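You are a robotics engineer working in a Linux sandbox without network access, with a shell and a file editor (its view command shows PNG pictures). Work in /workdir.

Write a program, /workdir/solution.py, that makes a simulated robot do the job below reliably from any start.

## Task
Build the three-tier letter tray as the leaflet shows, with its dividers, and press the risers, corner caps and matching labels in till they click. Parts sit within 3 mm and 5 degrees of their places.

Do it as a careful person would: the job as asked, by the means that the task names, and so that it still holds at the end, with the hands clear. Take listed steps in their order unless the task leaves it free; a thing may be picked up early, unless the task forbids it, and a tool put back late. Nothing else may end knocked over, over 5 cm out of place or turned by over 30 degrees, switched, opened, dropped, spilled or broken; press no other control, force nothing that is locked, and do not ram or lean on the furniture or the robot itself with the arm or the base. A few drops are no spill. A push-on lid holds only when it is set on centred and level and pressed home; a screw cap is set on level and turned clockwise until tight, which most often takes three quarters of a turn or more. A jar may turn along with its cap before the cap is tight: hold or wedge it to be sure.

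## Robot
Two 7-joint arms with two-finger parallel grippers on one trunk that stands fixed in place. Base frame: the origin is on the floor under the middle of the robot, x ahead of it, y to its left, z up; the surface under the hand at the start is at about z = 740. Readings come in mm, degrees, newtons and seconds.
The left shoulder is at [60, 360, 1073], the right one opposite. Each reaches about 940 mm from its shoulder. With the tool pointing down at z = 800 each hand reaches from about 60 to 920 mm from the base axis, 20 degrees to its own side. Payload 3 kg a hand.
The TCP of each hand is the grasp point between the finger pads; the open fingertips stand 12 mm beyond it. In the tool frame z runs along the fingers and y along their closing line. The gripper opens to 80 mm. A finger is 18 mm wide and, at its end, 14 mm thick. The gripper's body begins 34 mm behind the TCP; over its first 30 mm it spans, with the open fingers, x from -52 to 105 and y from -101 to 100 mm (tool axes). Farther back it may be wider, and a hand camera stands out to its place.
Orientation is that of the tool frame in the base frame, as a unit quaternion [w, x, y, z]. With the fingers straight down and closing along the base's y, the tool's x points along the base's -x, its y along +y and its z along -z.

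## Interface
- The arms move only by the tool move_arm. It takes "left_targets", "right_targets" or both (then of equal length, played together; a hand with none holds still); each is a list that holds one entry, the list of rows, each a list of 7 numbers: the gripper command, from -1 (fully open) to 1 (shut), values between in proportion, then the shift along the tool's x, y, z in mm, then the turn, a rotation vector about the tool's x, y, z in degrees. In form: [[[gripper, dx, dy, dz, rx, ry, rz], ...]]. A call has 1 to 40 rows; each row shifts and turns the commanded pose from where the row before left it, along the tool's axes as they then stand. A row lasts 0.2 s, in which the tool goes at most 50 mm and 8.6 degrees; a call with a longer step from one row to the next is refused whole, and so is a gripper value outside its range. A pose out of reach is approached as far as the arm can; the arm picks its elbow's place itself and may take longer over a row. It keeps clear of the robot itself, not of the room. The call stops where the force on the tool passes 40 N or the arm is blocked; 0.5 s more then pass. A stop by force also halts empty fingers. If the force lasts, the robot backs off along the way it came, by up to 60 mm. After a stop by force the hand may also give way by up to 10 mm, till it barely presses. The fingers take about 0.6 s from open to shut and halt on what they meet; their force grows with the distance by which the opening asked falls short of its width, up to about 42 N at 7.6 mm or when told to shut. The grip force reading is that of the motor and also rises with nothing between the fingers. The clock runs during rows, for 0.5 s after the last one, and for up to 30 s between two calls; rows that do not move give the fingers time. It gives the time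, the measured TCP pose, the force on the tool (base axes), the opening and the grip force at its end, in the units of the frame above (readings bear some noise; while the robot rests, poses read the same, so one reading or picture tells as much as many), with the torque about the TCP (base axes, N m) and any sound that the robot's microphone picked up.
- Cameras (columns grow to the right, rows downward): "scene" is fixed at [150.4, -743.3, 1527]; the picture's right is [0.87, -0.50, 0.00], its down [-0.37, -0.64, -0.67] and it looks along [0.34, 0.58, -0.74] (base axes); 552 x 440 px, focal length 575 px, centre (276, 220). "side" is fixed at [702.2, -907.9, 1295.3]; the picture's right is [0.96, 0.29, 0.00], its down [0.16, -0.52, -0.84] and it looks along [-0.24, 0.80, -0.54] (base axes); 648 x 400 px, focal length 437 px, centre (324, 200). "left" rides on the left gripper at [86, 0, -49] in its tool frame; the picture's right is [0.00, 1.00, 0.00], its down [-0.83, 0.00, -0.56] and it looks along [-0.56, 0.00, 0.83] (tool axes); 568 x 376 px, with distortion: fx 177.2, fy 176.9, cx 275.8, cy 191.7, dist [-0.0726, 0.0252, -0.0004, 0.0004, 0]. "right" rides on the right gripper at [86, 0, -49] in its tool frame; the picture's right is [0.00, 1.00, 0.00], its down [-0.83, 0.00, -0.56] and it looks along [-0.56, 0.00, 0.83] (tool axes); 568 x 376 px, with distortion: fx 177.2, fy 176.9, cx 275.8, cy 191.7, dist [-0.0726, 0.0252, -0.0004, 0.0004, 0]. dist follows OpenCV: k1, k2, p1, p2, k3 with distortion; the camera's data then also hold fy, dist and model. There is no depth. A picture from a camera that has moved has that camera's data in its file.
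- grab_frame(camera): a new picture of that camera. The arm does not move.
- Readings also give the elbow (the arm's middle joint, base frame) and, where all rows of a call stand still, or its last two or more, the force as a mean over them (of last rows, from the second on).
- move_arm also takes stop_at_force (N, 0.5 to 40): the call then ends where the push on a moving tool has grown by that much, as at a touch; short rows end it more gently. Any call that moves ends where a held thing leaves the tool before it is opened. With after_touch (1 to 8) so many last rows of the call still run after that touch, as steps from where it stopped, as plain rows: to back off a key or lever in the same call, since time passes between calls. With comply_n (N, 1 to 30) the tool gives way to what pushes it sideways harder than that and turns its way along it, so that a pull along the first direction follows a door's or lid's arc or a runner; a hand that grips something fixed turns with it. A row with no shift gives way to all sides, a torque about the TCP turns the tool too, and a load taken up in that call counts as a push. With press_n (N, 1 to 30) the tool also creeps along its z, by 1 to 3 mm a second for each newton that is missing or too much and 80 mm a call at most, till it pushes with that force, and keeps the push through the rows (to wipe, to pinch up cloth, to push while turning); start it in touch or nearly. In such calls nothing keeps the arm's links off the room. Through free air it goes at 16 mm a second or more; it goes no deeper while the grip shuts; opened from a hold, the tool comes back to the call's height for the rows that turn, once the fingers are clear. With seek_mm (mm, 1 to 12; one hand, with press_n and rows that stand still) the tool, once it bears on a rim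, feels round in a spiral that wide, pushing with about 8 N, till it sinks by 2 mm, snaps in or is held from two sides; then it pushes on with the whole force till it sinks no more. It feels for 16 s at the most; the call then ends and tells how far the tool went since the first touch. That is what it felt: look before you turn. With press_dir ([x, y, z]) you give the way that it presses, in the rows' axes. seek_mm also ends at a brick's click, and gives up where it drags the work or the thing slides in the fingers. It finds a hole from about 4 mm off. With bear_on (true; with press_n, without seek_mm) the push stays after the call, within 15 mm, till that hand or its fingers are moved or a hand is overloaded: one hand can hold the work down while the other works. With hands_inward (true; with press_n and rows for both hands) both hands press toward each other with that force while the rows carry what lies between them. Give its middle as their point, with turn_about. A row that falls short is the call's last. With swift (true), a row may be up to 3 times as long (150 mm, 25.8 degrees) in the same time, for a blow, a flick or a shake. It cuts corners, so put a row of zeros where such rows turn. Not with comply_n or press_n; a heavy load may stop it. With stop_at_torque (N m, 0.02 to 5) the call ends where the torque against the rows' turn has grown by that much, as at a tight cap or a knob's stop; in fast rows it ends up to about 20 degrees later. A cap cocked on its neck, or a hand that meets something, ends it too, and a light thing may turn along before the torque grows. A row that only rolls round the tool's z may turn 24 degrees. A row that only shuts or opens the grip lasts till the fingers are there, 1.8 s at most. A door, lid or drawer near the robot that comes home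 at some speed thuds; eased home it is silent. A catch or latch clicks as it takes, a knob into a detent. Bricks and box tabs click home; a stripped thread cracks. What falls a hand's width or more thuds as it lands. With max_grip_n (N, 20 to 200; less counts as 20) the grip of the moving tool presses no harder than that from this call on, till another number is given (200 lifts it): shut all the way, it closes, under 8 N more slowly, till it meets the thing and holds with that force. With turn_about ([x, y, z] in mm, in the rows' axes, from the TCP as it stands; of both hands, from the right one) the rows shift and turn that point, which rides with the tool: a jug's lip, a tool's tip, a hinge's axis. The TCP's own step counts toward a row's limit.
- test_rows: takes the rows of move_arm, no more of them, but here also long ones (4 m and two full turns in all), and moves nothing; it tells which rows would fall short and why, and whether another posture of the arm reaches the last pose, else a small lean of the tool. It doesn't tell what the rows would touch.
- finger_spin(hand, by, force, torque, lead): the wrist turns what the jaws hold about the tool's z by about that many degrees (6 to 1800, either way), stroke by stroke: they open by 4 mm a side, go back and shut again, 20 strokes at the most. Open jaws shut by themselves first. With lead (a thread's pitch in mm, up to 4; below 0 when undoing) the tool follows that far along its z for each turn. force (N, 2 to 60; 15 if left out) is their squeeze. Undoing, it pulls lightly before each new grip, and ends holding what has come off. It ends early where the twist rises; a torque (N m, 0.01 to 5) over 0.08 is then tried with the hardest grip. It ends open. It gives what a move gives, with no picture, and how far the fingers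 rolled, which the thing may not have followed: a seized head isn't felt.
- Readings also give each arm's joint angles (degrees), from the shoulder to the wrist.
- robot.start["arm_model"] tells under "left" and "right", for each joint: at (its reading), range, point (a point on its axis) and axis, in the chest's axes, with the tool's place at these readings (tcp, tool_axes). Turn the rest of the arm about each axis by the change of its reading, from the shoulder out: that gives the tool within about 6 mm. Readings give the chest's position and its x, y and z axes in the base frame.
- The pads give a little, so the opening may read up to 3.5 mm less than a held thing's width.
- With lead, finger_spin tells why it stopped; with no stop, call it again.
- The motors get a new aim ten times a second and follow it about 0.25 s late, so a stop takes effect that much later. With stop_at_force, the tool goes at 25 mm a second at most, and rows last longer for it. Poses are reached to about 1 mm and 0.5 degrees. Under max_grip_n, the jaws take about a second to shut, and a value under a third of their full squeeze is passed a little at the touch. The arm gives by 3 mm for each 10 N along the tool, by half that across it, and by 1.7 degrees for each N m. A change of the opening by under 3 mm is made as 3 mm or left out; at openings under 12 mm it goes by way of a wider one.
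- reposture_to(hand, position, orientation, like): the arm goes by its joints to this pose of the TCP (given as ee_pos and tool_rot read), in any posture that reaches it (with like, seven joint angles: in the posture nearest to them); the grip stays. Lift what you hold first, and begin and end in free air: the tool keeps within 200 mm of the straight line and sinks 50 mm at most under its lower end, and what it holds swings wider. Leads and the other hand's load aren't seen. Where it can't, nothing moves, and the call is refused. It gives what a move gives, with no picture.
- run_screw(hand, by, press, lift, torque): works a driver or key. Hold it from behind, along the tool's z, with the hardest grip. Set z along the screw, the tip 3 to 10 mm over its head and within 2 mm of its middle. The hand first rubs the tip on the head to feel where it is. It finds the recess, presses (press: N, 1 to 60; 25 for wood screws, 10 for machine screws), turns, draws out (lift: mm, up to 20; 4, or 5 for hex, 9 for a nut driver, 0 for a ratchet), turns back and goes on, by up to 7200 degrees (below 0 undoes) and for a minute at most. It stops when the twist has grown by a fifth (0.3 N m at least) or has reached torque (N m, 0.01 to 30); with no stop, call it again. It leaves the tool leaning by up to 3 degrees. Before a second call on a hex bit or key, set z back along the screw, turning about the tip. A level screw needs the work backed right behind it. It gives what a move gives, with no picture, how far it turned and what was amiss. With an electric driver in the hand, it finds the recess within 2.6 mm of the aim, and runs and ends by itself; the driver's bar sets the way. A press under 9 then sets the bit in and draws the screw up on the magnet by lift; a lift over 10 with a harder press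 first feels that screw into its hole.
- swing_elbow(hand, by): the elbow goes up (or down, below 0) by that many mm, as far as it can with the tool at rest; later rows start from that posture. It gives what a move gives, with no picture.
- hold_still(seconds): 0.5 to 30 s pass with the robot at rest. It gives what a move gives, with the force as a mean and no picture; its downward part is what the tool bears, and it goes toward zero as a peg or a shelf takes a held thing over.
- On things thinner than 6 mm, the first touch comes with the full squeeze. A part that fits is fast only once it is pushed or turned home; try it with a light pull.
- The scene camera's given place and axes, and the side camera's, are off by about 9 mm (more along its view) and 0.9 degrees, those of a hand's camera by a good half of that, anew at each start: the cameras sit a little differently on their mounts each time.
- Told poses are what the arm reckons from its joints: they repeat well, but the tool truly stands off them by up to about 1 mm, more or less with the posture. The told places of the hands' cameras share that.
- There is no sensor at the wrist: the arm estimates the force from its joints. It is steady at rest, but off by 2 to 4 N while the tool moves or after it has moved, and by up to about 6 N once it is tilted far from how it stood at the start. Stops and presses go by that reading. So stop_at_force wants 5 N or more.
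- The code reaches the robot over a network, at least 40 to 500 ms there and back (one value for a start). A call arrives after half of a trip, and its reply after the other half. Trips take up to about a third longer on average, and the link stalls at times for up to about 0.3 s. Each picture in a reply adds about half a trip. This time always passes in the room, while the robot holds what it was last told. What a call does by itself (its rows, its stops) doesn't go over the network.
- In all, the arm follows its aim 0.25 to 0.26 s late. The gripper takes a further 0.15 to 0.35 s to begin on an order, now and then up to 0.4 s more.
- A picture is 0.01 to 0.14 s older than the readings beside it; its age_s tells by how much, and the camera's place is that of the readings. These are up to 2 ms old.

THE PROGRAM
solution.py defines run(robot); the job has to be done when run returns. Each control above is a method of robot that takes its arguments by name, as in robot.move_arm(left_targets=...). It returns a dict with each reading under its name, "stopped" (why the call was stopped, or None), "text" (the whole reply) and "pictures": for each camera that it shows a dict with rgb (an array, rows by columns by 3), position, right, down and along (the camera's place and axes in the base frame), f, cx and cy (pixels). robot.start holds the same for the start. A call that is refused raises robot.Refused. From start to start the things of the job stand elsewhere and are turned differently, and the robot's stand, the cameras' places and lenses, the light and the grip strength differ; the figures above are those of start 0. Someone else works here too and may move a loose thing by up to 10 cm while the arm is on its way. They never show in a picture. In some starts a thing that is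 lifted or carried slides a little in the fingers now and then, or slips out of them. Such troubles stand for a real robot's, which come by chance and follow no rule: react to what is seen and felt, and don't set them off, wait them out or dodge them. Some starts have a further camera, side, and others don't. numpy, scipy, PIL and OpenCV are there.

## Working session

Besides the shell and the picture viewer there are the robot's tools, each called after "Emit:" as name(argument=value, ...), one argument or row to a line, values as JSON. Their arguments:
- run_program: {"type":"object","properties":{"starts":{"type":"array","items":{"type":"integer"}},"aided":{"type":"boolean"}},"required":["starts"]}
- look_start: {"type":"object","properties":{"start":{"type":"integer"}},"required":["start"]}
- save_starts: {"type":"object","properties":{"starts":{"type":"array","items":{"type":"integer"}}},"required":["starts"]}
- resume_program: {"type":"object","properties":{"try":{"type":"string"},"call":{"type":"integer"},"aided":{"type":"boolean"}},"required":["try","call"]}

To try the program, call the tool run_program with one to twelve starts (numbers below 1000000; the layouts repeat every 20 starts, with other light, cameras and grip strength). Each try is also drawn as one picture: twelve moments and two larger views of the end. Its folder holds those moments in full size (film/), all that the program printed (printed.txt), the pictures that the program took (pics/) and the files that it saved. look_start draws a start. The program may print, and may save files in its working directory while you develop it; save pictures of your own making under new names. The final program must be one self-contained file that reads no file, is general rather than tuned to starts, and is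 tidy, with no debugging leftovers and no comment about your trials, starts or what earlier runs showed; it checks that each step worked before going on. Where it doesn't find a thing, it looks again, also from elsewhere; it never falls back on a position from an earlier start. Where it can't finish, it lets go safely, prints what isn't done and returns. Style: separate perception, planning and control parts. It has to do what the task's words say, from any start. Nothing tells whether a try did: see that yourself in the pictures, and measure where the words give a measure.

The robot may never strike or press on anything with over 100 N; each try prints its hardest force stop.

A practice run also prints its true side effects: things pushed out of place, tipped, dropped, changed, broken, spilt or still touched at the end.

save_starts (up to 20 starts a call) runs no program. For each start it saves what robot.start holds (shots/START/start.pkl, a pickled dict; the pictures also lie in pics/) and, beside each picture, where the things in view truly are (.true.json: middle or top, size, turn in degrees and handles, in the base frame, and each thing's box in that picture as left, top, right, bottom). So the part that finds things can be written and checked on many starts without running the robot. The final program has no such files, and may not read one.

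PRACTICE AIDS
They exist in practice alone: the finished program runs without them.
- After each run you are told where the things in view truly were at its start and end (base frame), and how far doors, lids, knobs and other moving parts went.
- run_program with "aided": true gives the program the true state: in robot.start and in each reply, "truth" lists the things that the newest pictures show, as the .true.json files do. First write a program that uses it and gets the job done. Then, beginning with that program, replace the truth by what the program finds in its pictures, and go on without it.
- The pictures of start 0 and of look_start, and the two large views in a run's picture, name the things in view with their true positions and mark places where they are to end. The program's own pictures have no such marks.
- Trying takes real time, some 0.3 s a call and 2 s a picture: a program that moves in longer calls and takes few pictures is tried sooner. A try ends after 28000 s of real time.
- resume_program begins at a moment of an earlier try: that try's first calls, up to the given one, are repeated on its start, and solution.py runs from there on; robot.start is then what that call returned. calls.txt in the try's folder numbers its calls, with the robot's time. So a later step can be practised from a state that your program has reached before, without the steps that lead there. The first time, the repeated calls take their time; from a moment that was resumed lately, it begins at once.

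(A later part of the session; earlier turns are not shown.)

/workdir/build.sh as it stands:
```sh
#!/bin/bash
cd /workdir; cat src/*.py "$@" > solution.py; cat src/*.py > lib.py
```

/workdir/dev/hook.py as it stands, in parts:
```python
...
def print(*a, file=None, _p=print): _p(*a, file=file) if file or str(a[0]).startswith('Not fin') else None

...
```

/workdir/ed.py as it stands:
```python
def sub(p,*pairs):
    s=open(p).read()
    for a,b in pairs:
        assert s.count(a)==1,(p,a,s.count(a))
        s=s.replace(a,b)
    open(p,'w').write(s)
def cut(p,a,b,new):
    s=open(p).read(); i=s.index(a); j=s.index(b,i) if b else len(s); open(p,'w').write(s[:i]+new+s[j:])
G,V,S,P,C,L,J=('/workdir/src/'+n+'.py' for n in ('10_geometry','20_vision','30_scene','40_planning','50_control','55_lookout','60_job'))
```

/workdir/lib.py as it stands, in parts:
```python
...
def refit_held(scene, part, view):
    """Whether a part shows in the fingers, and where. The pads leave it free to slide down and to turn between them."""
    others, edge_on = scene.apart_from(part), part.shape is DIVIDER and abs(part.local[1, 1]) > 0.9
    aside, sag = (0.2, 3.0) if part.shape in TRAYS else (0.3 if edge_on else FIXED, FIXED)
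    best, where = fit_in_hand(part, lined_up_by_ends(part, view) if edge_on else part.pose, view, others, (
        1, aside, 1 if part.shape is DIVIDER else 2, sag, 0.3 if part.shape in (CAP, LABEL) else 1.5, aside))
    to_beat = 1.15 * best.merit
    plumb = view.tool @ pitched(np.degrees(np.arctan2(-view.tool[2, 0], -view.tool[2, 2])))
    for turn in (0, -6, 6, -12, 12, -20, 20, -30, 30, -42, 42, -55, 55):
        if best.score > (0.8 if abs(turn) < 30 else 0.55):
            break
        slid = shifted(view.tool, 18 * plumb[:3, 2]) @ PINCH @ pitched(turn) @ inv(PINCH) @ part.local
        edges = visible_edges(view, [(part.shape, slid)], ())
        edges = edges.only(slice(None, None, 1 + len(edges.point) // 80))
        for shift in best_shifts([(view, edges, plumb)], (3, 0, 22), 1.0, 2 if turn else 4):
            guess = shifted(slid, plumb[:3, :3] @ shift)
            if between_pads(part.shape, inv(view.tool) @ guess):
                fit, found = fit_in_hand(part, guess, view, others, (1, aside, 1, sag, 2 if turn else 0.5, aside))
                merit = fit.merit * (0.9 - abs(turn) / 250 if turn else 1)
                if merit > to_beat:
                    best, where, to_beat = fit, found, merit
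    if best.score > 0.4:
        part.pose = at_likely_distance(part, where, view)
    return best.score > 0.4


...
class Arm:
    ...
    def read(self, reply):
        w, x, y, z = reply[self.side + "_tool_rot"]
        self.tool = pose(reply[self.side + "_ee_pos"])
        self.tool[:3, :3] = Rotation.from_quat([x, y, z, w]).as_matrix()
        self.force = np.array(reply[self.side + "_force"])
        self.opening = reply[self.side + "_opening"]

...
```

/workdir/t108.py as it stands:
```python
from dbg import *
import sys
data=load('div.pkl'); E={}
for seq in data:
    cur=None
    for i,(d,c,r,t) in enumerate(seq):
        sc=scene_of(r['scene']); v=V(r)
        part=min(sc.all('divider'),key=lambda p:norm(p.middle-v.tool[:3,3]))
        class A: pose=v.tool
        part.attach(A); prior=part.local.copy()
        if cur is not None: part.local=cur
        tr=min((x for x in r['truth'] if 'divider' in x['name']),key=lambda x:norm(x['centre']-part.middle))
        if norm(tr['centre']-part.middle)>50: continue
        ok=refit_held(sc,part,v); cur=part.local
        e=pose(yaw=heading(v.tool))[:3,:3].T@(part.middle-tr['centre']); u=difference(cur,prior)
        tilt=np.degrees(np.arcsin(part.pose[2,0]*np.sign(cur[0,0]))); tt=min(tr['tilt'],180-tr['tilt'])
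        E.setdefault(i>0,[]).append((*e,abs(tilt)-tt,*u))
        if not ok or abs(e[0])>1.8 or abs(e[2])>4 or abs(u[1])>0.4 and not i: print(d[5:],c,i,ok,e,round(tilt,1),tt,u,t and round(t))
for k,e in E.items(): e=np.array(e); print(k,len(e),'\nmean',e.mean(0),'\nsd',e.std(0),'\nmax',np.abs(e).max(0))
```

```bash
cd /workdir && cat > e1.py <<'E'
from ed import *
sub(S,("if best.score > (0.8 if abs(turn) < 30 else 0.55):","if best.score > (0.5 if edge_on else 0.8 if abs(turn) < 30 else 0.55):"))
E
python3 e1.py && ./build.sh dev/hook.py && OMP_NUM_THREADS=1 python3 t108.py | tail -8
```

```text
False 102 
mean [-0.35 -0.01 -0.27  0.26 -0.06 -0.    0.5   0.02  0.02 -0.02] 
sd [0.49 0.42 0.89 0.4  0.39 0.1  1.   0.13 0.44 0.1 ] 
max [1.45 1.16 3.31 2.26 1.73 0.34 6.13 0.38 2.39 0.27]
True 49 
mean [-0.26  0.01 -0.83 -1.29  1.2  -0.04 -1.52  0.12  2.14 -0.03] 
sd [0.84 0.34 2.45 1.71 4.91 0.13 4.19 0.14 4.39 0.09] 
max [ 2.16  0.74  6.3   5.55  9.25  0.32 10.35  0.37 11.87  0.18]
```

Emit:
run_program(
  starts=[481,482,483,484,485,486,487,488,489,490,491,492],
  aided=true,
)

```text
start 481: the program ran to its end; ended at 1368 s after 684 calls; force stops 0; side effects: none; picture: runs/036_start481/film.png
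truly, at the start (base frame, mm): teal letter tray middle [490.0, 20.0, 756.0], turned -90.0 degrees; orange letter tray middle [467.0, 446.0, 755.0], turned -110.0 degrees; cream letter tray middle [506.0, -344.0, 755.0], turned -84.0 degrees; tray divider middle [528.0, 227.0, 765.0], turned 0.0 degrees; tray divider middle [528.0, -187.0, 765.0], turned 0.0 degrees; aluminium riser middle [325.0, 173.0, 777.0], turned -90.0 degrees; aluminium riser middle [325.0, -133.0, 777.0], turned -90.0 degrees; aluminium riser middle [375.0, 173.0, 777.0], turned -90.0 degrees; aluminium riser middle [375.0, -133.0, 777.0], turned -90.0 degrees; teal label tab middle [322.0, 227.0, 760.0], turned 0.0 degrees; aluminium riser middle [425.0, 173.0, 777.0], turned -90.0 degrees; aluminium riser middle [425.0, -133.0, 777.0], turned -90.0 degrees; aluminium riser middle [475.0, 173.0, 777.0], turned -90.0 degrees; aluminium riser middle [475.0, -133.0, 777.0], turned -90.0 degrees; orange label tab middle [322.0, -187.0, 760.0], turned 0.0 degrees; corner cap middle [445.0, 277.0, 749.0], turned 25.0 degrees
truly, at the end (base frame, mm): teal letter tray middle [487.0, 25.0, 756.0], turned -94.0 degrees; orange letter tray middle [488.0, 25.0, 829.0], turned -94.0 degrees; cream letter tray middle [488.0, 25.0, 901.0], turned -94.0 degrees; tray divider middle [464.0, 27.0, 909.0], turned -94.0 degrees; tray divider middle [534.0, 22.0, 909.0], turned 86.0 degrees; aluminium riser middle [596.0, 106.0, 795.0], turned -109.0 degrees; aluminium riser middle [597.0, 106.0, 867.0], turned -49.0 degrees; aluminium riser middle [584.0, -69.0, 795.0], turned 26.0 degrees; aluminium riser middle [585.0, -69.0, 867.0], turned -94.0 degrees; teal label tab middle [377.0, 33.0, 762.0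], turned -94.0 degrees; aluminium riser middle [400.0, 119.0, 795.0], turned 56.0 degrees; aluminium riser middle [401.0, 119.0, 867.0], turned -93.0 degrees; aluminium riser middle [389.0, -56.0, 795.0], turned 86.0 degrees; aluminium riser middle [390.0, -56.0, 867.0], turned -169.0 degrees; orange label tab middle [378.0, 33.0, 834.0], turned 86.0 degrees; corner cap middle [586.0, -69.0, 918.0], turned 66.0 degrees

start 482: the program ran to its end; ended at 1217 s after 668 calls; force stops 0; side effects: none; picture: runs/036_start482/film.png
truly, at the start (base frame, mm): teal letter tray middle [490.0, 70.0, 756.0], turned -90.0 degrees; orange letter tray middle [507.0, 461.0, 755.0], turned -162.0 degrees; cream letter tray middle [503.0, -370.0, 755.0], turned 7.0 degrees; tray divider middle [534.0, 269.0, 765.0], turned -4.0 degrees; tray divider middle [528.0, -137.0, 765.0], turned 0.0 degrees; aluminium riser middle [327.0, 229.0, 777.0], turned -94.0 degrees; aluminium riser middle [325.0, -83.0, 777.0], turned -90.0 degrees; aluminium riser middle [377.0, 225.0, 777.0], turned -94.0 degrees; aluminium riser middle [375.0, -83.0, 777.0], turned -90.0 degrees; teal label tab middle [328.0, 283.0, 760.0], turned -4.0 degrees; aluminium riser middle [427.0, 222.0, 777.0], turned -94.0 degrees; aluminium riser middle [425.0, -83.0, 777.0], turned -90.0 degrees; aluminium riser middle [477.0, 218.0, 777.0], turned -94.0 degrees; aluminium riser middle [475.0, -83.0, 777.0], turned -90.0 degrees; orange label tab middle [322.0, -137.0, 760.0], turned 0.0 degrees; corner cap middle [527.0, 215.0, 756.0], turned -94.0 degrees
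truly, at the end (base frame, mm): teal letter tray middle [489.0, 72.0, 756.0], turned -91.0 degrees; orange letter tray middle [489.0, 72.0, 829.0], turned -91.0 degrees; cream letter tray middle [489.0, 72.0, 901.0], turned -91.0 degrees; tray divider middle [464.0, 73.0, 909.0], turned -91.0 degrees; tray divider middle [534.0, 72.0, 909.0], turned 89.0 degrees; aluminium riser middle [594.0, 159.0, 795.0], turned 44.0 degrees; aluminium riser middle [594.0, 158.0, 867.0], turned -76.0 degrees; aluminium riser middle [398.0, 162.0, 867.0], turned -166.0 degrees; aluminium riser middle [591.0, -18.0, 867.0], turned 44.0 degrees; teal label tab middle [379.0, 74.0, 762.0], turned -91.0 degrees; aluminium riser middle [395.0, -14.0, 867.0], turned -121.0 degrees; aluminium riser middle [395.0, -14.0, 795.0], turned -62.0 degrees; aluminium riser middle [398.0, 162.0, 795.0], turned -166.0 degrees; aluminium riser middle [591.0, -17.0, 795.0], turned -92.0 degrees; orange label tab middle [379.0, 74.0, 834.0], turned 89.0 degrees; corner cap middle [397.0, 161.0, 918.0], turned -91.0 degrees

start 483: the program ran to its end; ended at 1138 s after 643 calls; force stops 0; side effects: none; picture: runs/036_start483/film.png
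truly, at the start (base frame, mm): teal letter tray middle [527.0, -24.0, 756.0], turned -93.0 degrees; orange letter tray middle [647.0, 389.0, 755.0], turned -72.0 degrees; cream letter tray middle [476.0, -473.0, 755.0], turned 113.0 degrees; tray divider middle [589.0, 171.0, 765.0], turned 0.0 degrees; tray divider middle [582.0, -226.0, 765.0], turned 0.0 degrees; aluminium riser middle [386.0, 119.0, 777.0], turned -90.0 degrees; aluminium riser middle [380.0, -172.0, 777.0], turned -90.0 degrees; aluminium riser middle [436.0, 118.0, 777.0], turned -90.0 degrees; aluminium riser middle [430.0, -172.0, 777.0], turned -90.0 degrees; teal label tab middle [383.0, 173.0, 760.0], turned 0.0 degrees; aluminium riser middle [486.0, 118.0, 777.0], turned -90.0 degrees; aluminium riser middle [480.0, -172.0, 777.0], turned -90.0 degrees; aluminium riser middle [536.0, 117.0, 777.0], turned -90.0 degrees; aluminium riser middle [530.0, -172.0, 777.0], turned -90.0 degrees; orange label tab middle [376.0, -226.0, 760.0], turned 0.0 degrees; corner cap middle [552.0, 211.0, 749.0], turned 59.0 degrees
truly, at the end (base frame, mm): teal letter tray middle [525.0, -24.0, 756.0], turned -93.0 degrees; orange letter tray middle [525.0, -24.0, 829.0], turned -93.0 degrees; cream letter tray middle [526.0, -24.0, 901.0], turned -93.0 degrees; tray divider middle [501.0, -23.0, 909.0], turned -93.0 degrees; tray divider middle [571.0, -27.0, 909.0], turned 87.0 degrees; aluminium riser middle [633.0, 58.0, 795.0], turned 26.0 degrees; aluminium riser middle [633.0, 58.0, 867.0], turned -78.0 degrees; aluminium riser middle [623.0, -118.0, 795.0], turned 147.0 degrees; aluminium riser middle [624.0, -117.0, 867.0], turned 26.0 degrees; teal label tab middle [415.0, -18.0, 762.0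], turned -93.0 degrees; aluminium riser middle [437.0, 69.0, 795.0], turned -63.0 degrees; aluminium riser middle [428.0, -107.0, 867.0], turned 177.0 degrees; aluminium riser middle [427.0, -107.0, 795.0], turned -138.0 degrees; aluminium riser middle [437.0, 69.0, 867.0], turned 12.0 degrees; orange label tab middle [415.0, -18.0, 834.0], turned 87.0 degrees; corner cap middle [633.0, 58.0, 918.0], turned 116.0 degrees

start 484: the program ran to its end; ended at 1167 s after 631 calls; force stops 0; side effects: none; picture: runs/036_start484/film.png
truly, at the start (base frame, mm): teal letter tray middle [490.0, 70.0, 756.0], turned -90.0 degrees; orange letter tray middle [493.0, 456.0, 755.0], turned -92.0 degrees; cream letter tray middle [458.0, -336.0, 755.0], turned -7.0 degrees; tray divider middle [534.0, 260.0, 765.0], turned 1.0 degrees; tray divider middle [528.0, -137.0, 765.0], turned 0.0 degrees; aluminium riser middle [332.0, 202.0, 777.0], turned -89.0 degrees; aluminium riser middle [325.0, -83.0, 777.0], turned -90.0 degrees; aluminium riser middle [382.0, 203.0, 777.0], turned -89.0 degrees; aluminium riser middle [375.0, -83.0, 777.0], turned -90.0 degrees; teal label tab middle [328.0, 256.0, 760.0], turned 1.0 degrees; aluminium riser middle [432.0, 204.0, 777.0], turned -89.0 degrees; aluminium riser middle [425.0, -83.0, 777.0], turned -90.0 degrees; aluminium riser middle [482.0, 205.0, 777.0], turned -89.0 degrees; aluminium riser middle [475.0, -83.0, 777.0], turned -90.0 degrees; orange label tab middle [322.0, -137.0, 760.0], turned 0.0 degrees; corner cap middle [524.0, 324.0, 749.0], turned -96.0 degrees
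truly, at the end (base frame, mm): teal letter tray middle [488.0, 70.0, 756.0], turned -91.0 degrees; orange letter tray middle [488.0, 70.0, 829.0], turned -91.0 degrees; cream letter tray middle [488.0, 70.0, 901.0], turned -90.0 degrees; tray divider middle [533.0, 70.0, 909.0], turned -90.0 degrees; tray divider middle [463.0, 70.0, 909.0], turned 90.0 degrees; aluminium riser middle [592.0, 157.0, 795.0], turned -105.0 degrees; aluminium riser middle [592.0, 157.0, 867.0], turned 105.0 degrees; aluminium riser middle [590.0, -19.0, 795.0], turned -90.0 degrees; aluminium riser middle [591.0, -19.0, 867.0], turned -91.0 degrees; teal label tab middle [377.0, 71.0, 762.0], turned -91.0 degrees; aluminium riser middle [396.0, 159.0, 795.0], turned -90.0 degrees; aluminium riser middle [396.0, 159.0, 867.0], turned -90.0 degrees; aluminium riser middle [394.0, -17.0, 795.0], turned -60.0 degrees; aluminium riser middle [395.0, -17.0, 867.0], turned 179.0 degrees; orange label tab middle [378.0, 71.0, 834.0], turned 90.0 degrees; corner cap middle [592.0, 157.0, 918.0], turned -36.0 degrees

start 485: the program ran to its end; ended at 1368 s after 688 calls; force stops 0; side effects: none; picture: runs/036_start485/film.png
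truly, at the start (base frame, mm): teal letter tray middle [490.0, 20.0, 756.0], turned -90.0 degrees; orange letter tray middle [478.0, 436.0, 755.0], turned 33.0 degrees; cream letter tray middle [410.0, -366.0, 755.0], turned -74.0 degrees; tray divider middle [534.0, 208.0, 765.0], turned -2.0 degrees; tray divider middle [528.0, -187.0, 765.0], turned 0.0 degrees; aluminium riser middle [330.0, 161.0, 777.0], turned -92.0 degrees; aluminium riser middle [325.0, -133.0, 777.0], turned -90.0 degrees; aluminium riser middle [380.0, 159.0, 777.0], turned -92.0 degrees; aluminium riser middle [375.0, -133.0, 777.0], turned -90.0 degrees; teal label tab middle [328.0, 215.0, 760.0], turned -2.0 degrees; aluminium riser middle [429.0, 158.0, 777.0], turned -92.0 degrees; aluminium riser middle [425.0, -133.0, 777.0], turned -90.0 degrees; aluminium riser middle [479.0, 156.0, 777.0], turned -92.0 degrees; aluminium riser middle [475.0, -133.0, 777.0], turned -90.0 degrees; orange label tab middle [322.0, -187.0, 760.0], turned 0.0 degrees; corner cap middle [440.0, 257.0, 749.0], turned -40.0 degrees
truly, at the end (base frame, mm): teal letter tray middle [490.0, 22.0, 756.0], turned -91.0 degrees; orange letter tray middle [491.0, 23.0, 829.0], turned -91.0 degrees; cream letter tray middle [491.0, 22.0, 901.0], turned -91.0 degrees; tray divider middle [536.0, 21.0, 909.0], turned -91.0 degrees; tray divider middle [466.0, 23.0, 909.0], turned 89.0 degrees; aluminium riser middle [595.0, 109.0, 795.0], turned -106.0 degrees; aluminium riser middle [595.0, 109.0, 867.0], turned -77.0 degrees; aluminium riser middle [592.0, -67.0, 795.0], turned 13.0 degrees; aluminium riser middle [593.0, -67.0, 867.0], turned 43.0 degrees; teal label tab middle [380.0, 24.0, 762.0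], turned -91.0 degrees; aluminium riser middle [399.0, 112.0, 795.0], turned -61.0 degrees; aluminium riser middle [399.0, 112.0, 867.0], turned -90.0 degrees; aluminium riser middle [396.0, -64.0, 795.0], turned 74.0 degrees; aluminium riser middle [397.0, -64.0, 867.0], turned -166.0 degrees; orange label tab middle [380.0, 24.0, 834.0], turned 89.0 degrees; corner cap middle [593.0, -67.0, 918.0], turned -126.0 degrees

start 486: the program ran to its end; ended at 1610 s after 886 calls; force stops 2, the hardest at 52 N; side effects: none; picture: runs/036_start486/film.png
truly, at the start (base frame, mm): teal letter tray middle [490.0, 20.0, 756.0], turned -87.0 degrees; orange letter tray middle [504.0, 480.0, 755.0], turned 130.0 degrees; cream letter tray middle [439.0, -376.0, 755.0], turned 74.0 degrees; tray divider middle [527.0, 230.0, 765.0], turned 1.0 degrees; tray divider middle [528.0, -187.0, 765.0], turned 0.0 degrees; aluminium riser middle [325.0, 174.0, 777.0], turned -89.0 degrees; aluminium riser middle [325.0, -133.0, 777.0], turned -90.0 degrees; aluminium riser middle [375.0, 174.0, 777.0], turned -89.0 degrees; aluminium riser middle [375.0, -133.0, 777.0], turned -90.0 degrees; teal label tab middle [321.0, 228.0, 760.0], turned 1.0 degrees; aluminium riser middle [425.0, 175.0, 777.0], turned -89.0 degrees; aluminium riser middle [425.0, -133.0, 777.0], turned -90.0 degrees; aluminium riser middle [475.0, 176.0, 777.0], turned -89.0 degrees; aluminium riser middle [475.0, -133.0, 777.0], turned -90.0 degrees; orange label tab middle [322.0, -187.0, 760.0], turned 0.0 degrees; corner cap middle [454.0, 285.0, 749.0], turned 38.0 degrees
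truly, at the end (base frame, mm): teal letter tray middle [489.0, 19.0, 756.0], turned -86.0 degrees; orange letter tray middle [490.0, 18.0, 829.0], turned -86.0 degrees; cream letter tray middle [490.0, 19.0, 901.0], turned -86.0 degrees; tray divider middle [465.0, 17.0, 909.0], turned -86.0 degrees; tray divider middle [535.0, 22.0, 909.0], turned 94.0 degrees; aluminium riser middle [587.0, 113.0, 795.0], turned 33.0 degrees; aluminium riser middle [587.0, 113.0, 867.0], turned 64.0 degrees; aluminium riser middle [391.0, 101.0, 795.0], turned -117.0 degrees; aluminium riser middle [598.0, -63.0, 867.0], turned 48.0 degrees; teal label tab middle [379.0, 12.0, 762.0], turned -87.0 degrees; aluminium riser middle [392.0, 101.0, 867.0], turned -162.0 degrees; aluminium riser middle [402.0, -75.0, 795.0], turned -131.0 degrees; aluminium riser middle [402.0, -75.0, 867.0], turned -56.0 degrees; aluminium riser middle [598.0, -63.0, 795.0], turned -89.0 degrees; orange label tab middle [380.0, 12.0, 834.0], turned 93.0 degrees; corner cap middle [403.0, -75.0, 918.0], turned 41.0 degrees

start 487: the program ran to its end; ended at 1061 s after 608 calls; force stops 0; side effects: none; picture: runs/036_start487/film.png
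truly, at the start (base frame, mm): teal letter tray middle [485.0, -39.0, 756.0], turned -91.0 degrees; orange letter tray middle [587.0, 362.0, 755.0], turned 69.0 degrees; cream letter tray middle [487.0, -444.0, 755.0], turned 92.0 degrees; tray divider middle [528.0, 177.0, 765.0], turned 0.0 degrees; tray divider middle [528.0, -237.0, 765.0], turned 0.0 degrees; aluminium riser middle [325.0, 123.0, 777.0], turned -90.0 degrees; aluminium riser middle [325.0, -183.0, 777.0], turned -90.0 degrees; aluminium riser middle [375.0, 123.0, 777.0], turned -90.0 degrees; aluminium riser middle [375.0, -183.0, 777.0], turned -90.0 degrees; teal label tab middle [322.0, 177.0, 760.0], turned 0.0 degrees; aluminium riser middle [425.0, 123.0, 777.0], turned -90.0 degrees; aluminium riser middle [425.0, -183.0, 777.0], turned -90.0 degrees; aluminium riser middle [475.0, 123.0, 777.0], turned -90.0 degrees; aluminium riser middle [475.0, -183.0, 777.0], turned -90.0 degrees; orange label tab middle [322.0, -237.0, 760.0], turned 0.0 degrees; corner cap middle [525.0, 123.0, 756.0], turned -90.0 degrees
truly, at the end (base frame, mm): teal letter tray middle [483.0, -37.0, 756.0], turned -92.0 degrees; orange letter tray middle [484.0, -37.0, 829.0], turned -92.0 degrees; cream letter tray middle [484.0, -37.0, 901.0], turned -92.0 degrees; tray divider middle [460.0, -36.0, 909.0], turned -92.0 degrees; tray divider middle [529.0, -38.0, 909.0], turned 88.0 degrees; aluminium riser middle [590.0, 47.0, 795.0], turned 28.0 degrees; aluminium riser middle [590.0, 47.0, 867.0], turned 88.0 degrees; aluminium riser middle [394.0, 55.0, 795.0], turned -63.0 degrees; aluminium riser middle [387.0, -121.0, 795.0], turned -137.0 degrees; teal label tab middle [373.0, -33.0, 762.0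], turned -92.0 degrees; aluminium riser middle [388.0, -122.0, 867.0], turned -91.0 degrees; aluminium riser middle [584.0, -129.0, 867.0], turned -152.0 degrees; aluminium riser middle [394.0, 54.0, 867.0], turned -62.0 degrees; aluminium riser middle [583.0, -129.0, 795.0], turned 43.0 degrees; orange label tab middle [373.0, -33.0, 834.0], turned 88.0 degrees; corner cap middle [395.0, 55.0, 918.0], turned -92.0 degrees

start 488: the program ran to its end; ended at 1304 s after 668 calls; force stops 0; side effects: none; picture: runs/036_start488/film.png
truly, at the start (base frame, mm): teal letter tray middle [490.0, 70.0, 756.0], turned -90.0 degrees; orange letter tray middle [511.0, 505.0, 755.0], turned 71.0 degrees; cream letter tray middle [427.0, -389.0, 755.0], turned 121.0 degrees; tray divider middle [528.0, 277.0, 765.0], turned 0.0 degrees; tray divider middle [528.0, -137.0, 765.0], turned 0.0 degrees; aluminium riser middle [325.0, 223.0, 777.0], turned -90.0 degrees; aluminium riser middle [325.0, -83.0, 777.0], turned -90.0 degrees; aluminium riser middle [375.0, 223.0, 777.0], turned -90.0 degrees; aluminium riser middle [375.0, -83.0, 777.0], turned -90.0 degrees; teal label tab middle [322.0, 277.0, 760.0], turned 0.0 degrees; aluminium riser middle [425.0, 223.0, 777.0], turned -90.0 degrees; aluminium riser middle [425.0, -83.0, 777.0], turned -90.0 degrees; aluminium riser middle [475.0, 223.0, 777.0], turned -90.0 degrees; aluminium riser middle [475.0, -83.0, 777.0], turned -90.0 degrees; orange label tab middle [322.0, -137.0, 760.0], turned 0.0 degrees; corner cap middle [508.0, 322.0, 749.0], turned -95.0 degrees
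truly, at the end (base frame, mm): teal letter tray middle [489.0, 72.0, 756.0], turned -91.0 degrees; orange letter tray middle [489.0, 72.0, 829.0], turned -91.0 degrees; cream letter tray middle [490.0, 72.0, 901.0], turned -91.0 degrees; tray divider middle [465.0, 72.0, 909.0], turned -91.0 degrees; tray divider middle [535.0, 71.0, 909.0], turned 89.0 degrees; aluminium riser middle [594.0, 157.0, 795.0], turned 43.0 degrees; aluminium riser middle [595.0, 157.0, 867.0], turned -76.0 degrees; aluminium riser middle [398.0, 162.0, 795.0], turned -107.0 degrees; aluminium riser middle [590.0, -19.0, 867.0], turned -92.0 degrees; teal label tab middle [378.0, 75.0, 762.0], turned -91.0 degrees; aluminium riser middle [399.0, 162.0, 867.0], turned 179.0 degrees; aluminium riser middle [394.0, -14.0, 795.0], turned -107.0 degrees; aluminium riser middle [394.0, -14.0, 867.0], turned 179.0 degrees; aluminium riser middle [590.0, -19.0, 795.0], turned -92.0 degrees; orange label tab middle [379.0, 75.0, 834.0], turned 88.0 degrees; corner cap middle [399.0, 162.0, 918.0], turned -8.0 degrees

start 489: the program ran to its end; ended at 1406 s after 702 calls; force stops 0; side effects: none; picture: runs/036_start489/film.png
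truly, at the start (base frame, mm): teal letter tray middle [490.0, -30.0, 756.0], turned -90.0 degrees; orange letter tray middle [457.0, 380.0, 755.0], turned 120.0 degrees; cream letter tray middle [470.0, -436.0, 755.0], turned -2.0 degrees; tray divider middle [529.0, 162.0, 765.0], turned -2.0 degrees; tray divider middle [528.0, -237.0, 765.0], turned 0.0 degrees; aluminium riser middle [324.0, 115.0, 777.0], turned -92.0 degrees; aluminium riser middle [325.0, -183.0, 777.0], turned -90.0 degrees; aluminium riser middle [374.0, 113.0, 777.0], turned -92.0 degrees; aluminium riser middle [375.0, -183.0, 777.0], turned -90.0 degrees; teal label tab middle [323.0, 169.0, 760.0], turned -2.0 degrees; aluminium riser middle [424.0, 112.0, 777.0], turned -92.0 degrees; aluminium riser middle [425.0, -183.0, 777.0], turned -90.0 degrees; aluminium riser middle [474.0, 110.0, 777.0], turned -92.0 degrees; aluminium riser middle [475.0, -183.0, 777.0], turned -90.0 degrees; orange label tab middle [322.0, -237.0, 760.0], turned 0.0 degrees; corner cap middle [524.0, 109.0, 756.0], turned -92.0 degrees
truly, at the end (base frame, mm): teal letter tray middle [485.0, -28.0, 756.0], turned -91.0 degrees; orange letter tray middle [486.0, -28.0, 829.0], turned -91.0 degrees; cream letter tray middle [486.0, -28.0, 901.0], turned -91.0 degrees; tray divider middle [532.0, -28.0, 909.0], turned -91.0 degrees; tray divider middle [462.0, -27.0, 909.0], turned 89.0 degrees; aluminium riser middle [590.0, 59.0, 795.0], turned 28.0 degrees; aluminium riser middle [590.0, 59.0, 867.0], turned -77.0 degrees; aluminium riser middle [394.0, 62.0, 795.0], turned -122.0 degrees; aluminium riser middle [588.0, -117.0, 867.0], turned 43.0 degrees; teal label tab middle [375.0, -26.0,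 762.0], turned -91.0 degrees; aluminium riser middle [587.0, -117.0, 795.0], turned 150.0 degrees; aluminium riser middle [395.0, 62.0, 867.0], turned -136.0 degrees; aluminium riser middle [391.0, -114.0, 795.0], turned -166.0 degrees; aluminium riser middle [392.0, -114.0, 867.0], turned -120.0 degrees; orange label tab middle [376.0, -26.0, 834.0], turned 89.0 degrees; corner cap middle [395.0, 62.0, 918.0], turned -106.0 degrees

start 490: the program ran to its end; ended at 1324 s after 677 calls; force stops 0; side effects: none; picture: runs/036_start490/film.png
truly, at the start (base frame, mm): teal letter tray middle [519.0, 16.0, 756.0], turned -81.0 degrees; orange letter tray middle [577.0, 415.0, 755.0], turned -109.0 degrees; cream letter tray middle [432.0, -450.0, 755.0], turned -8.0 degrees; tray divider middle [528.0, 227.0, 765.0], turned 0.0 degrees; tray divider middle [528.0, -187.0, 765.0], turned 0.0 degrees; aluminium riser middle [325.0, 173.0, 777.0], turned -90.0 degrees; aluminium riser middle [325.0, -133.0, 777.0], turned -90.0 degrees; aluminium riser middle [375.0, 173.0, 777.0], turned -90.0 degrees; aluminium riser middle [375.0, -133.0, 777.0], turned -90.0 degrees; teal label tab middle [322.0, 227.0, 760.0], turned 0.0 degrees; aluminium riser middle [425.0, 173.0, 777.0], turned -90.0 degrees; aluminium riser middle [425.0, -133.0, 777.0], turned -90.0 degrees; aluminium riser middle [475.0, 173.0, 777.0], turned -90.0 degrees; aluminium riser middle [475.0, -133.0, 777.0], turned -90.0 degrees; orange label tab middle [322.0, -187.0, 760.0], turned 0.0 degrees; corner cap middle [507.0, 255.0, 749.0], turned -63.0 degrees
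truly, at the end (base frame, mm): teal letter tray middle [515.0, 14.0, 756.0], turned -81.0 degrees; orange letter tray middle [515.0, 14.0, 829.0], turned -81.0 degrees; cream letter tray middle [515.0, 14.0, 901.0], turned -81.0 degrees; tray divider middle [490.0, 10.0, 909.0], turned -81.0 degrees; tray divider middle [559.0, 21.0, 909.0], turned 99.0 degrees; aluminium riser middle [603.0, 117.0, 795.0], turned 38.0 degrees; aluminium riser middle [604.0, 117.0, 867.0], turned -55.0 degrees; aluminium riser middle [630.0, -57.0, 867.0], turned 129.0 degrees; aluminium riser middle [437.0, -87.0, 795.0], turned 70.0 degrees; teal label tab middle [406.0, -3.0, 762.0], turned -81.0 degrees; aluminium riser middle [410.0, 87.0, 867.0], turned -37.0 degrees; aluminium riser middle [631.0, -57.0, 795.0], turned 144.0 degrees; aluminium riser middle [437.0, -87.0, 867.0], turned -66.0 degrees; aluminium riser middle [410.0, 87.0, 795.0], turned -67.0 degrees; orange label tab middle [406.0, -3.0, 834.0], turned 99.0 degrees; corner cap middle [604.0, 117.0, 918.0], turned -144.0 degrees

start 491: the program ran to its end; ended at 1167 s after 699 calls; force stops 0; side effects: none; picture: runs/036_start491/film.png
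truly, at the start (base frame, mm): teal letter tray middle [465.0, 23.0, 756.0], turned -83.0 degrees; orange letter tray middle [439.0, 442.0, 755.0], turned -103.0 degrees; cream letter tray middle [419.0, -373.0, 755.0], turned -68.0 degrees; tray divider middle [528.0, 227.0, 765.0], turned 0.0 degrees; tray divider middle [528.0, -187.0, 765.0], turned 0.0 degrees; aluminium riser middle [325.0, 173.0, 777.0], turned -90.0 degrees; aluminium riser middle [325.0, -133.0, 777.0], turned -90.0 degrees; aluminium riser middle [375.0, 173.0, 777.0], turned -90.0 degrees; aluminium riser middle [375.0, -133.0, 777.0], turned -90.0 degrees; teal label tab middle [322.0, 227.0, 760.0], turned 0.0 degrees; aluminium riser middle [425.0, 173.0, 777.0], turned -90.0 degrees; aluminium riser middle [425.0, -133.0, 777.0], turned -90.0 degrees; aluminium riser middle [475.0, 173.0, 777.0], turned -90.0 degrees; aluminium riser middle [475.0, -133.0, 777.0], turned -90.0 degrees; orange label tab middle [322.0, -187.0, 760.0], turned 0.0 degrees; corner cap middle [525.0, 173.0, 756.0], turned -90.0 degrees
truly, at the end (base frame, mm): teal letter tray middle [464.0, 23.0, 756.0], turned -83.0 degrees; orange letter tray middle [464.0, 23.0, 829.0], turned -83.0 degrees; cream letter tray middle [464.0, 22.0, 901.0], turned -83.0 degrees; tray divider middle [509.0, 28.0, 909.0], turned -83.0 degrees; tray divider middle [440.0, 20.0, 909.0], turned 97.0 degrees; aluminium riser middle [555.0, 124.0, 795.0], turned 37.0 degrees; aluminium riser middle [556.0, 123.0, 867.0], turned -127.0 degrees; aluminium riser middle [361.0, 99.0, 867.0], turned -113.0 degrees; aluminium riser middle [383.0, -76.0, 795.0], turned -82.0 degrees; teal label tab middle [354.0, 10.0, 762.0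], turned -83.0 degrees; aluminium riser middle [383.0, -76.0, 867.0], turned -53.0 degrees; aluminium riser middle [577.0, -52.0, 867.0], turned -8.0 degrees; aluminium riser middle [361.0, 99.0, 795.0], turned -82.0 degrees; aluminium riser middle [577.0, -51.0, 795.0], turned 52.0 degrees; orange label tab middle [355.0, 9.0, 834.0], turned 97.0 degrees; corner cap middle [362.0, 98.0, 918.0], turned -54.0 degrees

start 492: the program ran to its end; ended at 1141 s after 619 calls; force stops 0; side effects: none; picture: runs/036_start492/film.png
truly, at the start (base frame, mm): teal letter tray middle [461.0, 18.0, 756.0], turned -94.0 degrees; orange letter tray middle [531.0, 455.0, 755.0], turned -140.0 degrees; cream letter tray middle [431.0, -371.0, 755.0], turned -15.0 degrees; tray divider middle [532.0, 222.0, 765.0], turned -1.0 degrees; tray divider middle [528.0, -187.0, 765.0], turned 0.0 degrees; aluminium riser middle [328.0, 172.0, 777.0], turned -91.0 degrees; aluminium riser middle [325.0, -133.0, 777.0], turned -90.0 degrees; aluminium riser middle [378.0, 171.0, 777.0], turned -91.0 degrees; aluminium riser middle [375.0, -133.0, 777.0], turned -90.0 degrees; teal label tab middle [326.0, 226.0, 760.0], turned -1.0 degrees; aluminium riser middle [428.0, 170.0, 777.0], turned -91.0 degrees; aluminium riser middle [425.0, -133.0, 777.0], turned -90.0 degrees; aluminium riser middle [478.0, 169.0, 777.0], turned -91.0 degrees; aluminium riser middle [475.0, -133.0, 777.0], turned -90.0 degrees; orange label tab middle [322.0, -187.0, 760.0], turned 0.0 degrees; corner cap middle [484.0, 257.0, 749.0], turned 141.0 degrees
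truly, at the end (base frame, mm): teal letter tray middle [461.0, 19.0, 756.0], turned -96.0 degrees; orange letter tray middle [462.0, 19.0, 829.0], turned -96.0 degrees; cream letter tray middle [462.0, 20.0, 901.0], turned -96.0 degrees; tray divider middle [438.0, 22.0, 909.0], turned -96.0 degrees; tray divider middle [507.0, 15.0, 909.0], turned 84.0 degrees; aluminium riser middle [573.0, 96.0, 795.0], turned 24.0 degrees; aluminium riser middle [360.0, -59.0, 795.0], turned -81.0 degrees; aluminium riser middle [555.0, -79.0, 795.0], turned -126.0 degrees; aluminium riser middle [555.0, -79.0, 867.0], turned -111.0 degrees; teal label tab middle [352.0, 31.0, 762.0], turned -96.0 degrees; aluminium riser middle [378.0, 116.0, 795.0], turned -66.0 degrees; aluminium riser middle [360.0, -59.0, 867.0], turned 174.0 degrees; aluminium riser middle [574.0, 96.0, 867.0], turned -171.0 degrees; aluminium riser middle [379.0, 117.0, 867.0], turned -96.0 degrees; orange label tab middle [352.0, 31.0, 834.0], turned 84.0 degrees; corner cap middle [574.0, 97.0, 918.0], turned 60.0 degrees
```

```bash
cd /workdir && for d in runs/036_*; do echo "$(basename $d): $(cat $d/printed.txt | tr '\n' ';' | cut -c1-330)"; done; python3 - <<'E'
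import glob,re
n=[]
for d in sorted(glob.glob('runs/036_*')):
    log=open(d+'/log.txt').read()
    for blk in log.split('PICK ')[1:]:
        if blk.startswith('divider'): n.append(len(re.findall('held divider',blk)))
print(n)
E
grep -n -i "stop\|bump\|trouble" runs/036_start486/log.txt | cut -c1-200 | head -20
```

```text
036_start481: 
036_start482: 
036_start483: 
036_start484: 
036_start485: 
036_start486: 
036_start487: 
036_start488: 
036_start489: 
036_start490: 
036_start491: 
036_start492: 
[1, 1, 1, 1, 1, 1, 2, 1, 1, 1, 1, 1, 1, 2, 1, 1, 1, 0, 1, 1, 1, 2, 1, 1, 2]
7:[127]   # ['stopped in row 17 (left hand): the force on the tool passed its limit at 40 N (the readings are from after the stop); the commanded pose is now the measured one']
8:[127] TROUBLE the left hand met something
35:[258]   # ['stopped in row 11 (left hand): the force on the tool passed its limit at 52 N (the readings are from after the stop); the commanded pose is now the measured one']
36:[258] TROUBLE the left hand met something
97:[425] TROUBLE the orange tray is not where it was
205:[730] TROUBLE the cap has moved
```

```bash
cd /workdir && sed -n 1,50p runs/036_start486/log.txt | cut -c1-220; ls -la runs/036_start486/printed.txt; sed -n '/^class Body/,$p' src/50_control.py
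```

```text
[44]   cap 0.88 [ 543.16 -215.25  747.23] tilt 0 yaw 0
[54]   cap 0.29 [472.46 304.23 747.51] tilt 0 yaw 0
[64]   cap 0.88 [ 634.93 -224.2   747.35] tilt 0 yaw 0
[74]   cap 0.72 [564.82 148.72 746.51] tilt 50 yaw -85
[114]   cap 0.9 [ 543.1  -215.18  747.26] tilt 0 yaw 0
[122]   cap 0.85 [ 634.84 -223.8   747.26] tilt 0 yaw 0
[127]   # ['stopped in row 17 (left hand): the force on the tool passed its limit at 40 N (the readings are from after the stop); the commanded pose is now the measured one']
[127] TROUBLE the left hand met something
[135]   cap 0.84 [563.   148.67 746.6 ] tilt 50 yaw -76
[146]   refit teal tray [-0.08  0.55  0.    0.    0.   -0.07] 0.77 571
[146]   refit orange tray [-0.71 -0.37  0.    0.    0.    0.01] 0.70 554
[146]   refit rack [-0.25  0.68  0.    0.    0.    0.01] 0.84 1976
[146]   refit rack [-0.12  0.14  0.    0.    0.   -0.04] 0.68 1126
[146]   likely [[454.0, 286.0, 759.0], [476.0, 308.0, 759.0]]
[154]   cap 0.52 [462.11 280.91 748.66] tilt 90 yaw 155
[162]   cap 0.29 [467.14 331.62 749.99] tilt 0 yaw 0
[194]   refit cream tray [-0.26  0.39  0.    0.    0.    0.03] 0.94 844
[194]   refit teal tray [ 0.44 -0.36  0.    0.    0.    0.04] 0.68 534
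[194]   refit orange tray [-0.38 -0.27  0.    0.    0.   -0.02] 0.62 489
[194]   refit rack [ 0.11 -0.02  0.    0.    0.    0.02] 0.87 2394
[194]   refit rack [ 0.12 -0.2   0.    0.    0.    0.03] 0.84 2051
[194]   likely [[454.0, 284.0, 759.0], [472.0, 314.0, 759.0]]
[228]   refit cream tray [ 0.57 -0.7   0.    0.    0.   -0.07] 0.92 788
[228]   refit teal tray [-0.67 -0.2   0.    0.    0.    0.01] 0.86 730
[228]   refit orange tray [ 0.01 -0.2   0.    0.    0.    0.05] 0.63 520
[228]   refit rack [-0.11  0.15  0.    0.    0.    0.02] 0.83 2268
[228]   refit rack [-0.05 -0.25  0.    0.    0.    0.  ] 0.87 2099
[228]   likely [[454.0, 286.0, 759.0], [478.0, 306.0, 759.0], [800.0, -510.0, 759.0]]
[236]   cap 0.11 [ 811.66 -477.3   746.69] tilt 50 yaw -110
[239] PICK cap [563. 149. 747.] left hd -76 lean 14 w 16.7 cost 5.9  cpu 93
[241]   cap 0.84 [563.58 150.96 746.6 ] tilt 50 yaw -82
[246]   closed 16.8 [-0.18 -0.33 -0.78]
[247] SETDOWN cap [380. 311. 747.]
[249]   touch [383.3 297.8 773.5] -> [383.3 297.7 757.9] lean 14 True yaw 0 0 T [ 0.06 -0.13 -0.22]
[258]   # ['stopped in row 11 (left hand): the force on the tool passed its limit at 52 N (the readings are from after the stop); the commanded pose is now the measured one']
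[258] TROUBLE the left hand met something
[269]   refit teal tray [ 0.14  0.46  0.    0.    0.   -0.05] 0.77 441
[269]   refit orange tray [ 3.44  0.52  0.    0.    0.   -0.09] 0.66 581
[269]   refit rack [-0.13  0.12  0.    0.    0.    0.06] 0.80 1981
[269]   refit rack [-0.05  0.32  0.    0.    0.   -0.05] 0.68 1208
[269]   likely [[382.0, 308.0, 759.0], [478.0, 310.0, 759.0]]
[277]   cap 0.73 [380.55 310.51 746.52] tilt 50 yaw -73
[280] PICK riser [324. 174. 754.] left hd -149 lean 0 w 13.1 cost 0.8  cpu 101
[282]   refit rack [ 1.16 -0.18  0.    0.    0.   -0.08] 0.64 760
[287]   closed 13.2 [ 0.16  0.16 -0.2 ]
[290]   held riser [ 0.19 -0.   -0.15 -0.    0.72  0.  ] 0.75 114 0.75 True
[290]   refit teal tray [-0.39  0.56  0.    0.    0.   -0.04] 0.84 196
[301]   touch [ 0.54 -0.9   8.95] -> [ 0.72 -0.36  0.95] lean 1 True yaw 29.59 29.59 T [ 0.05 -0.06  0.05]
[302]   # ['heard: snap']
[303]   press (21,) True [ 1.85 -0.28 -0.55]
-rw-r--r-- 1 agent agent 0 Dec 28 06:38 runs/036_start486/printed.txt
class Body:
    """Both arms, moved so that they keep clear of the scene and of each other."""

    def __init__(self, robot, scene):
        self.robot, self.scene = robot, scene
        self.arms = {side: Arm(self, side, robot.start) for side in SIDES}
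        self.bumps = 0              # how often a hand has met something where there should have been free air

    def call(self, control, **arguments):
        try:
            reply = getattr(self.robot, control)(**arguments)
        except self.robot.Refused as refusal:
            raise Trouble(f"{control} was refused: {refusal}") from refusal
        for arm in self.arms.values():
            if arm.side + "_ee_pos" in reply:
                arm.read(reply)
        return reply

    def load(self, arm):
        return next((thing for thing in self.scene.things if thing.parent is arm), None)

    def check_loads(self):
        """Note it if a hand has lost what it held. Till that is found, the hands keep higher than where it was."""
        for arm in self.arms.values():
            part = self.load(arm)
            if part and arm.opening < 0.4 * min(arm.hold.width, 7):
                part.attach(None)
                part.sure = False

    def obstacles(self, arm):
        return Obstacles([(thing.shape, thing.pose) for thing in self.scene.things if thing.root.parent is not arm])

    def travel(self, arm, goal):
        load = self.load(arm)
        arm.move(*self.obstacles(arm).route(arm.side, arm.tool, goal, max(arm.opening, arm.asked_opening),
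                                            load and (load.shape, load.local)))

    def stand_aside(self, arm):
        """Leave the middle of the table. An empty hand goes back to its easiest posture; a load stays over the table."""
        side = SIDES[arm.side]
        if self.load(arm):
            with contextlib.suppress(OutOfReach):
                self.travel(arm, shifted(arm.tool, (480, 400 * side, 1000) - arm.tool[:3, 3]))
            return
        rest = tool_pose((390, 610 * side, 1050), 35 * side)
        if norm(difference(rest, arm.tool)) > 10:
            clear = backed_off(arm.tool, 120 * (norm(lean(arm.tool)) > 30))
            with contextlib.suppress(OutOfReach):
                arm.move(clear, at_height(clear, max(1000, clear[2, 3])), rest)
            arm.reposture(rest, [-35, -20, 0, 143, 0, 57, 0])

    def free(self, side):
        """Get the other arm out of the way of this one."""
        self.stand_aside(self.arms[OPPOSITE[side]])
        return self.arms[side]

    def can_do(self, part, plan):
        """Whether the arms, standing aside, can follow a plan."""
        def over(tool):
            return at_height(tool, max(tool[2, 3] + 60, 950))

        arm, grasp, goal = self.arms[plan.side], part.pose @ plan.hold.tool, plan.goal @ plan.hold.tool
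        if not arm.can_follow([at_height(grasp, arm.tool[2, 3]), grasp, over(grasp), over(goal), goal]):
            return False
        if plan.second is None:
            return True
        taking = plan.goal @ plan.second.tool
        return self.arms[OPPOSITE[plan.side]].can_follow([backed_off(taking, 150), taking])
```

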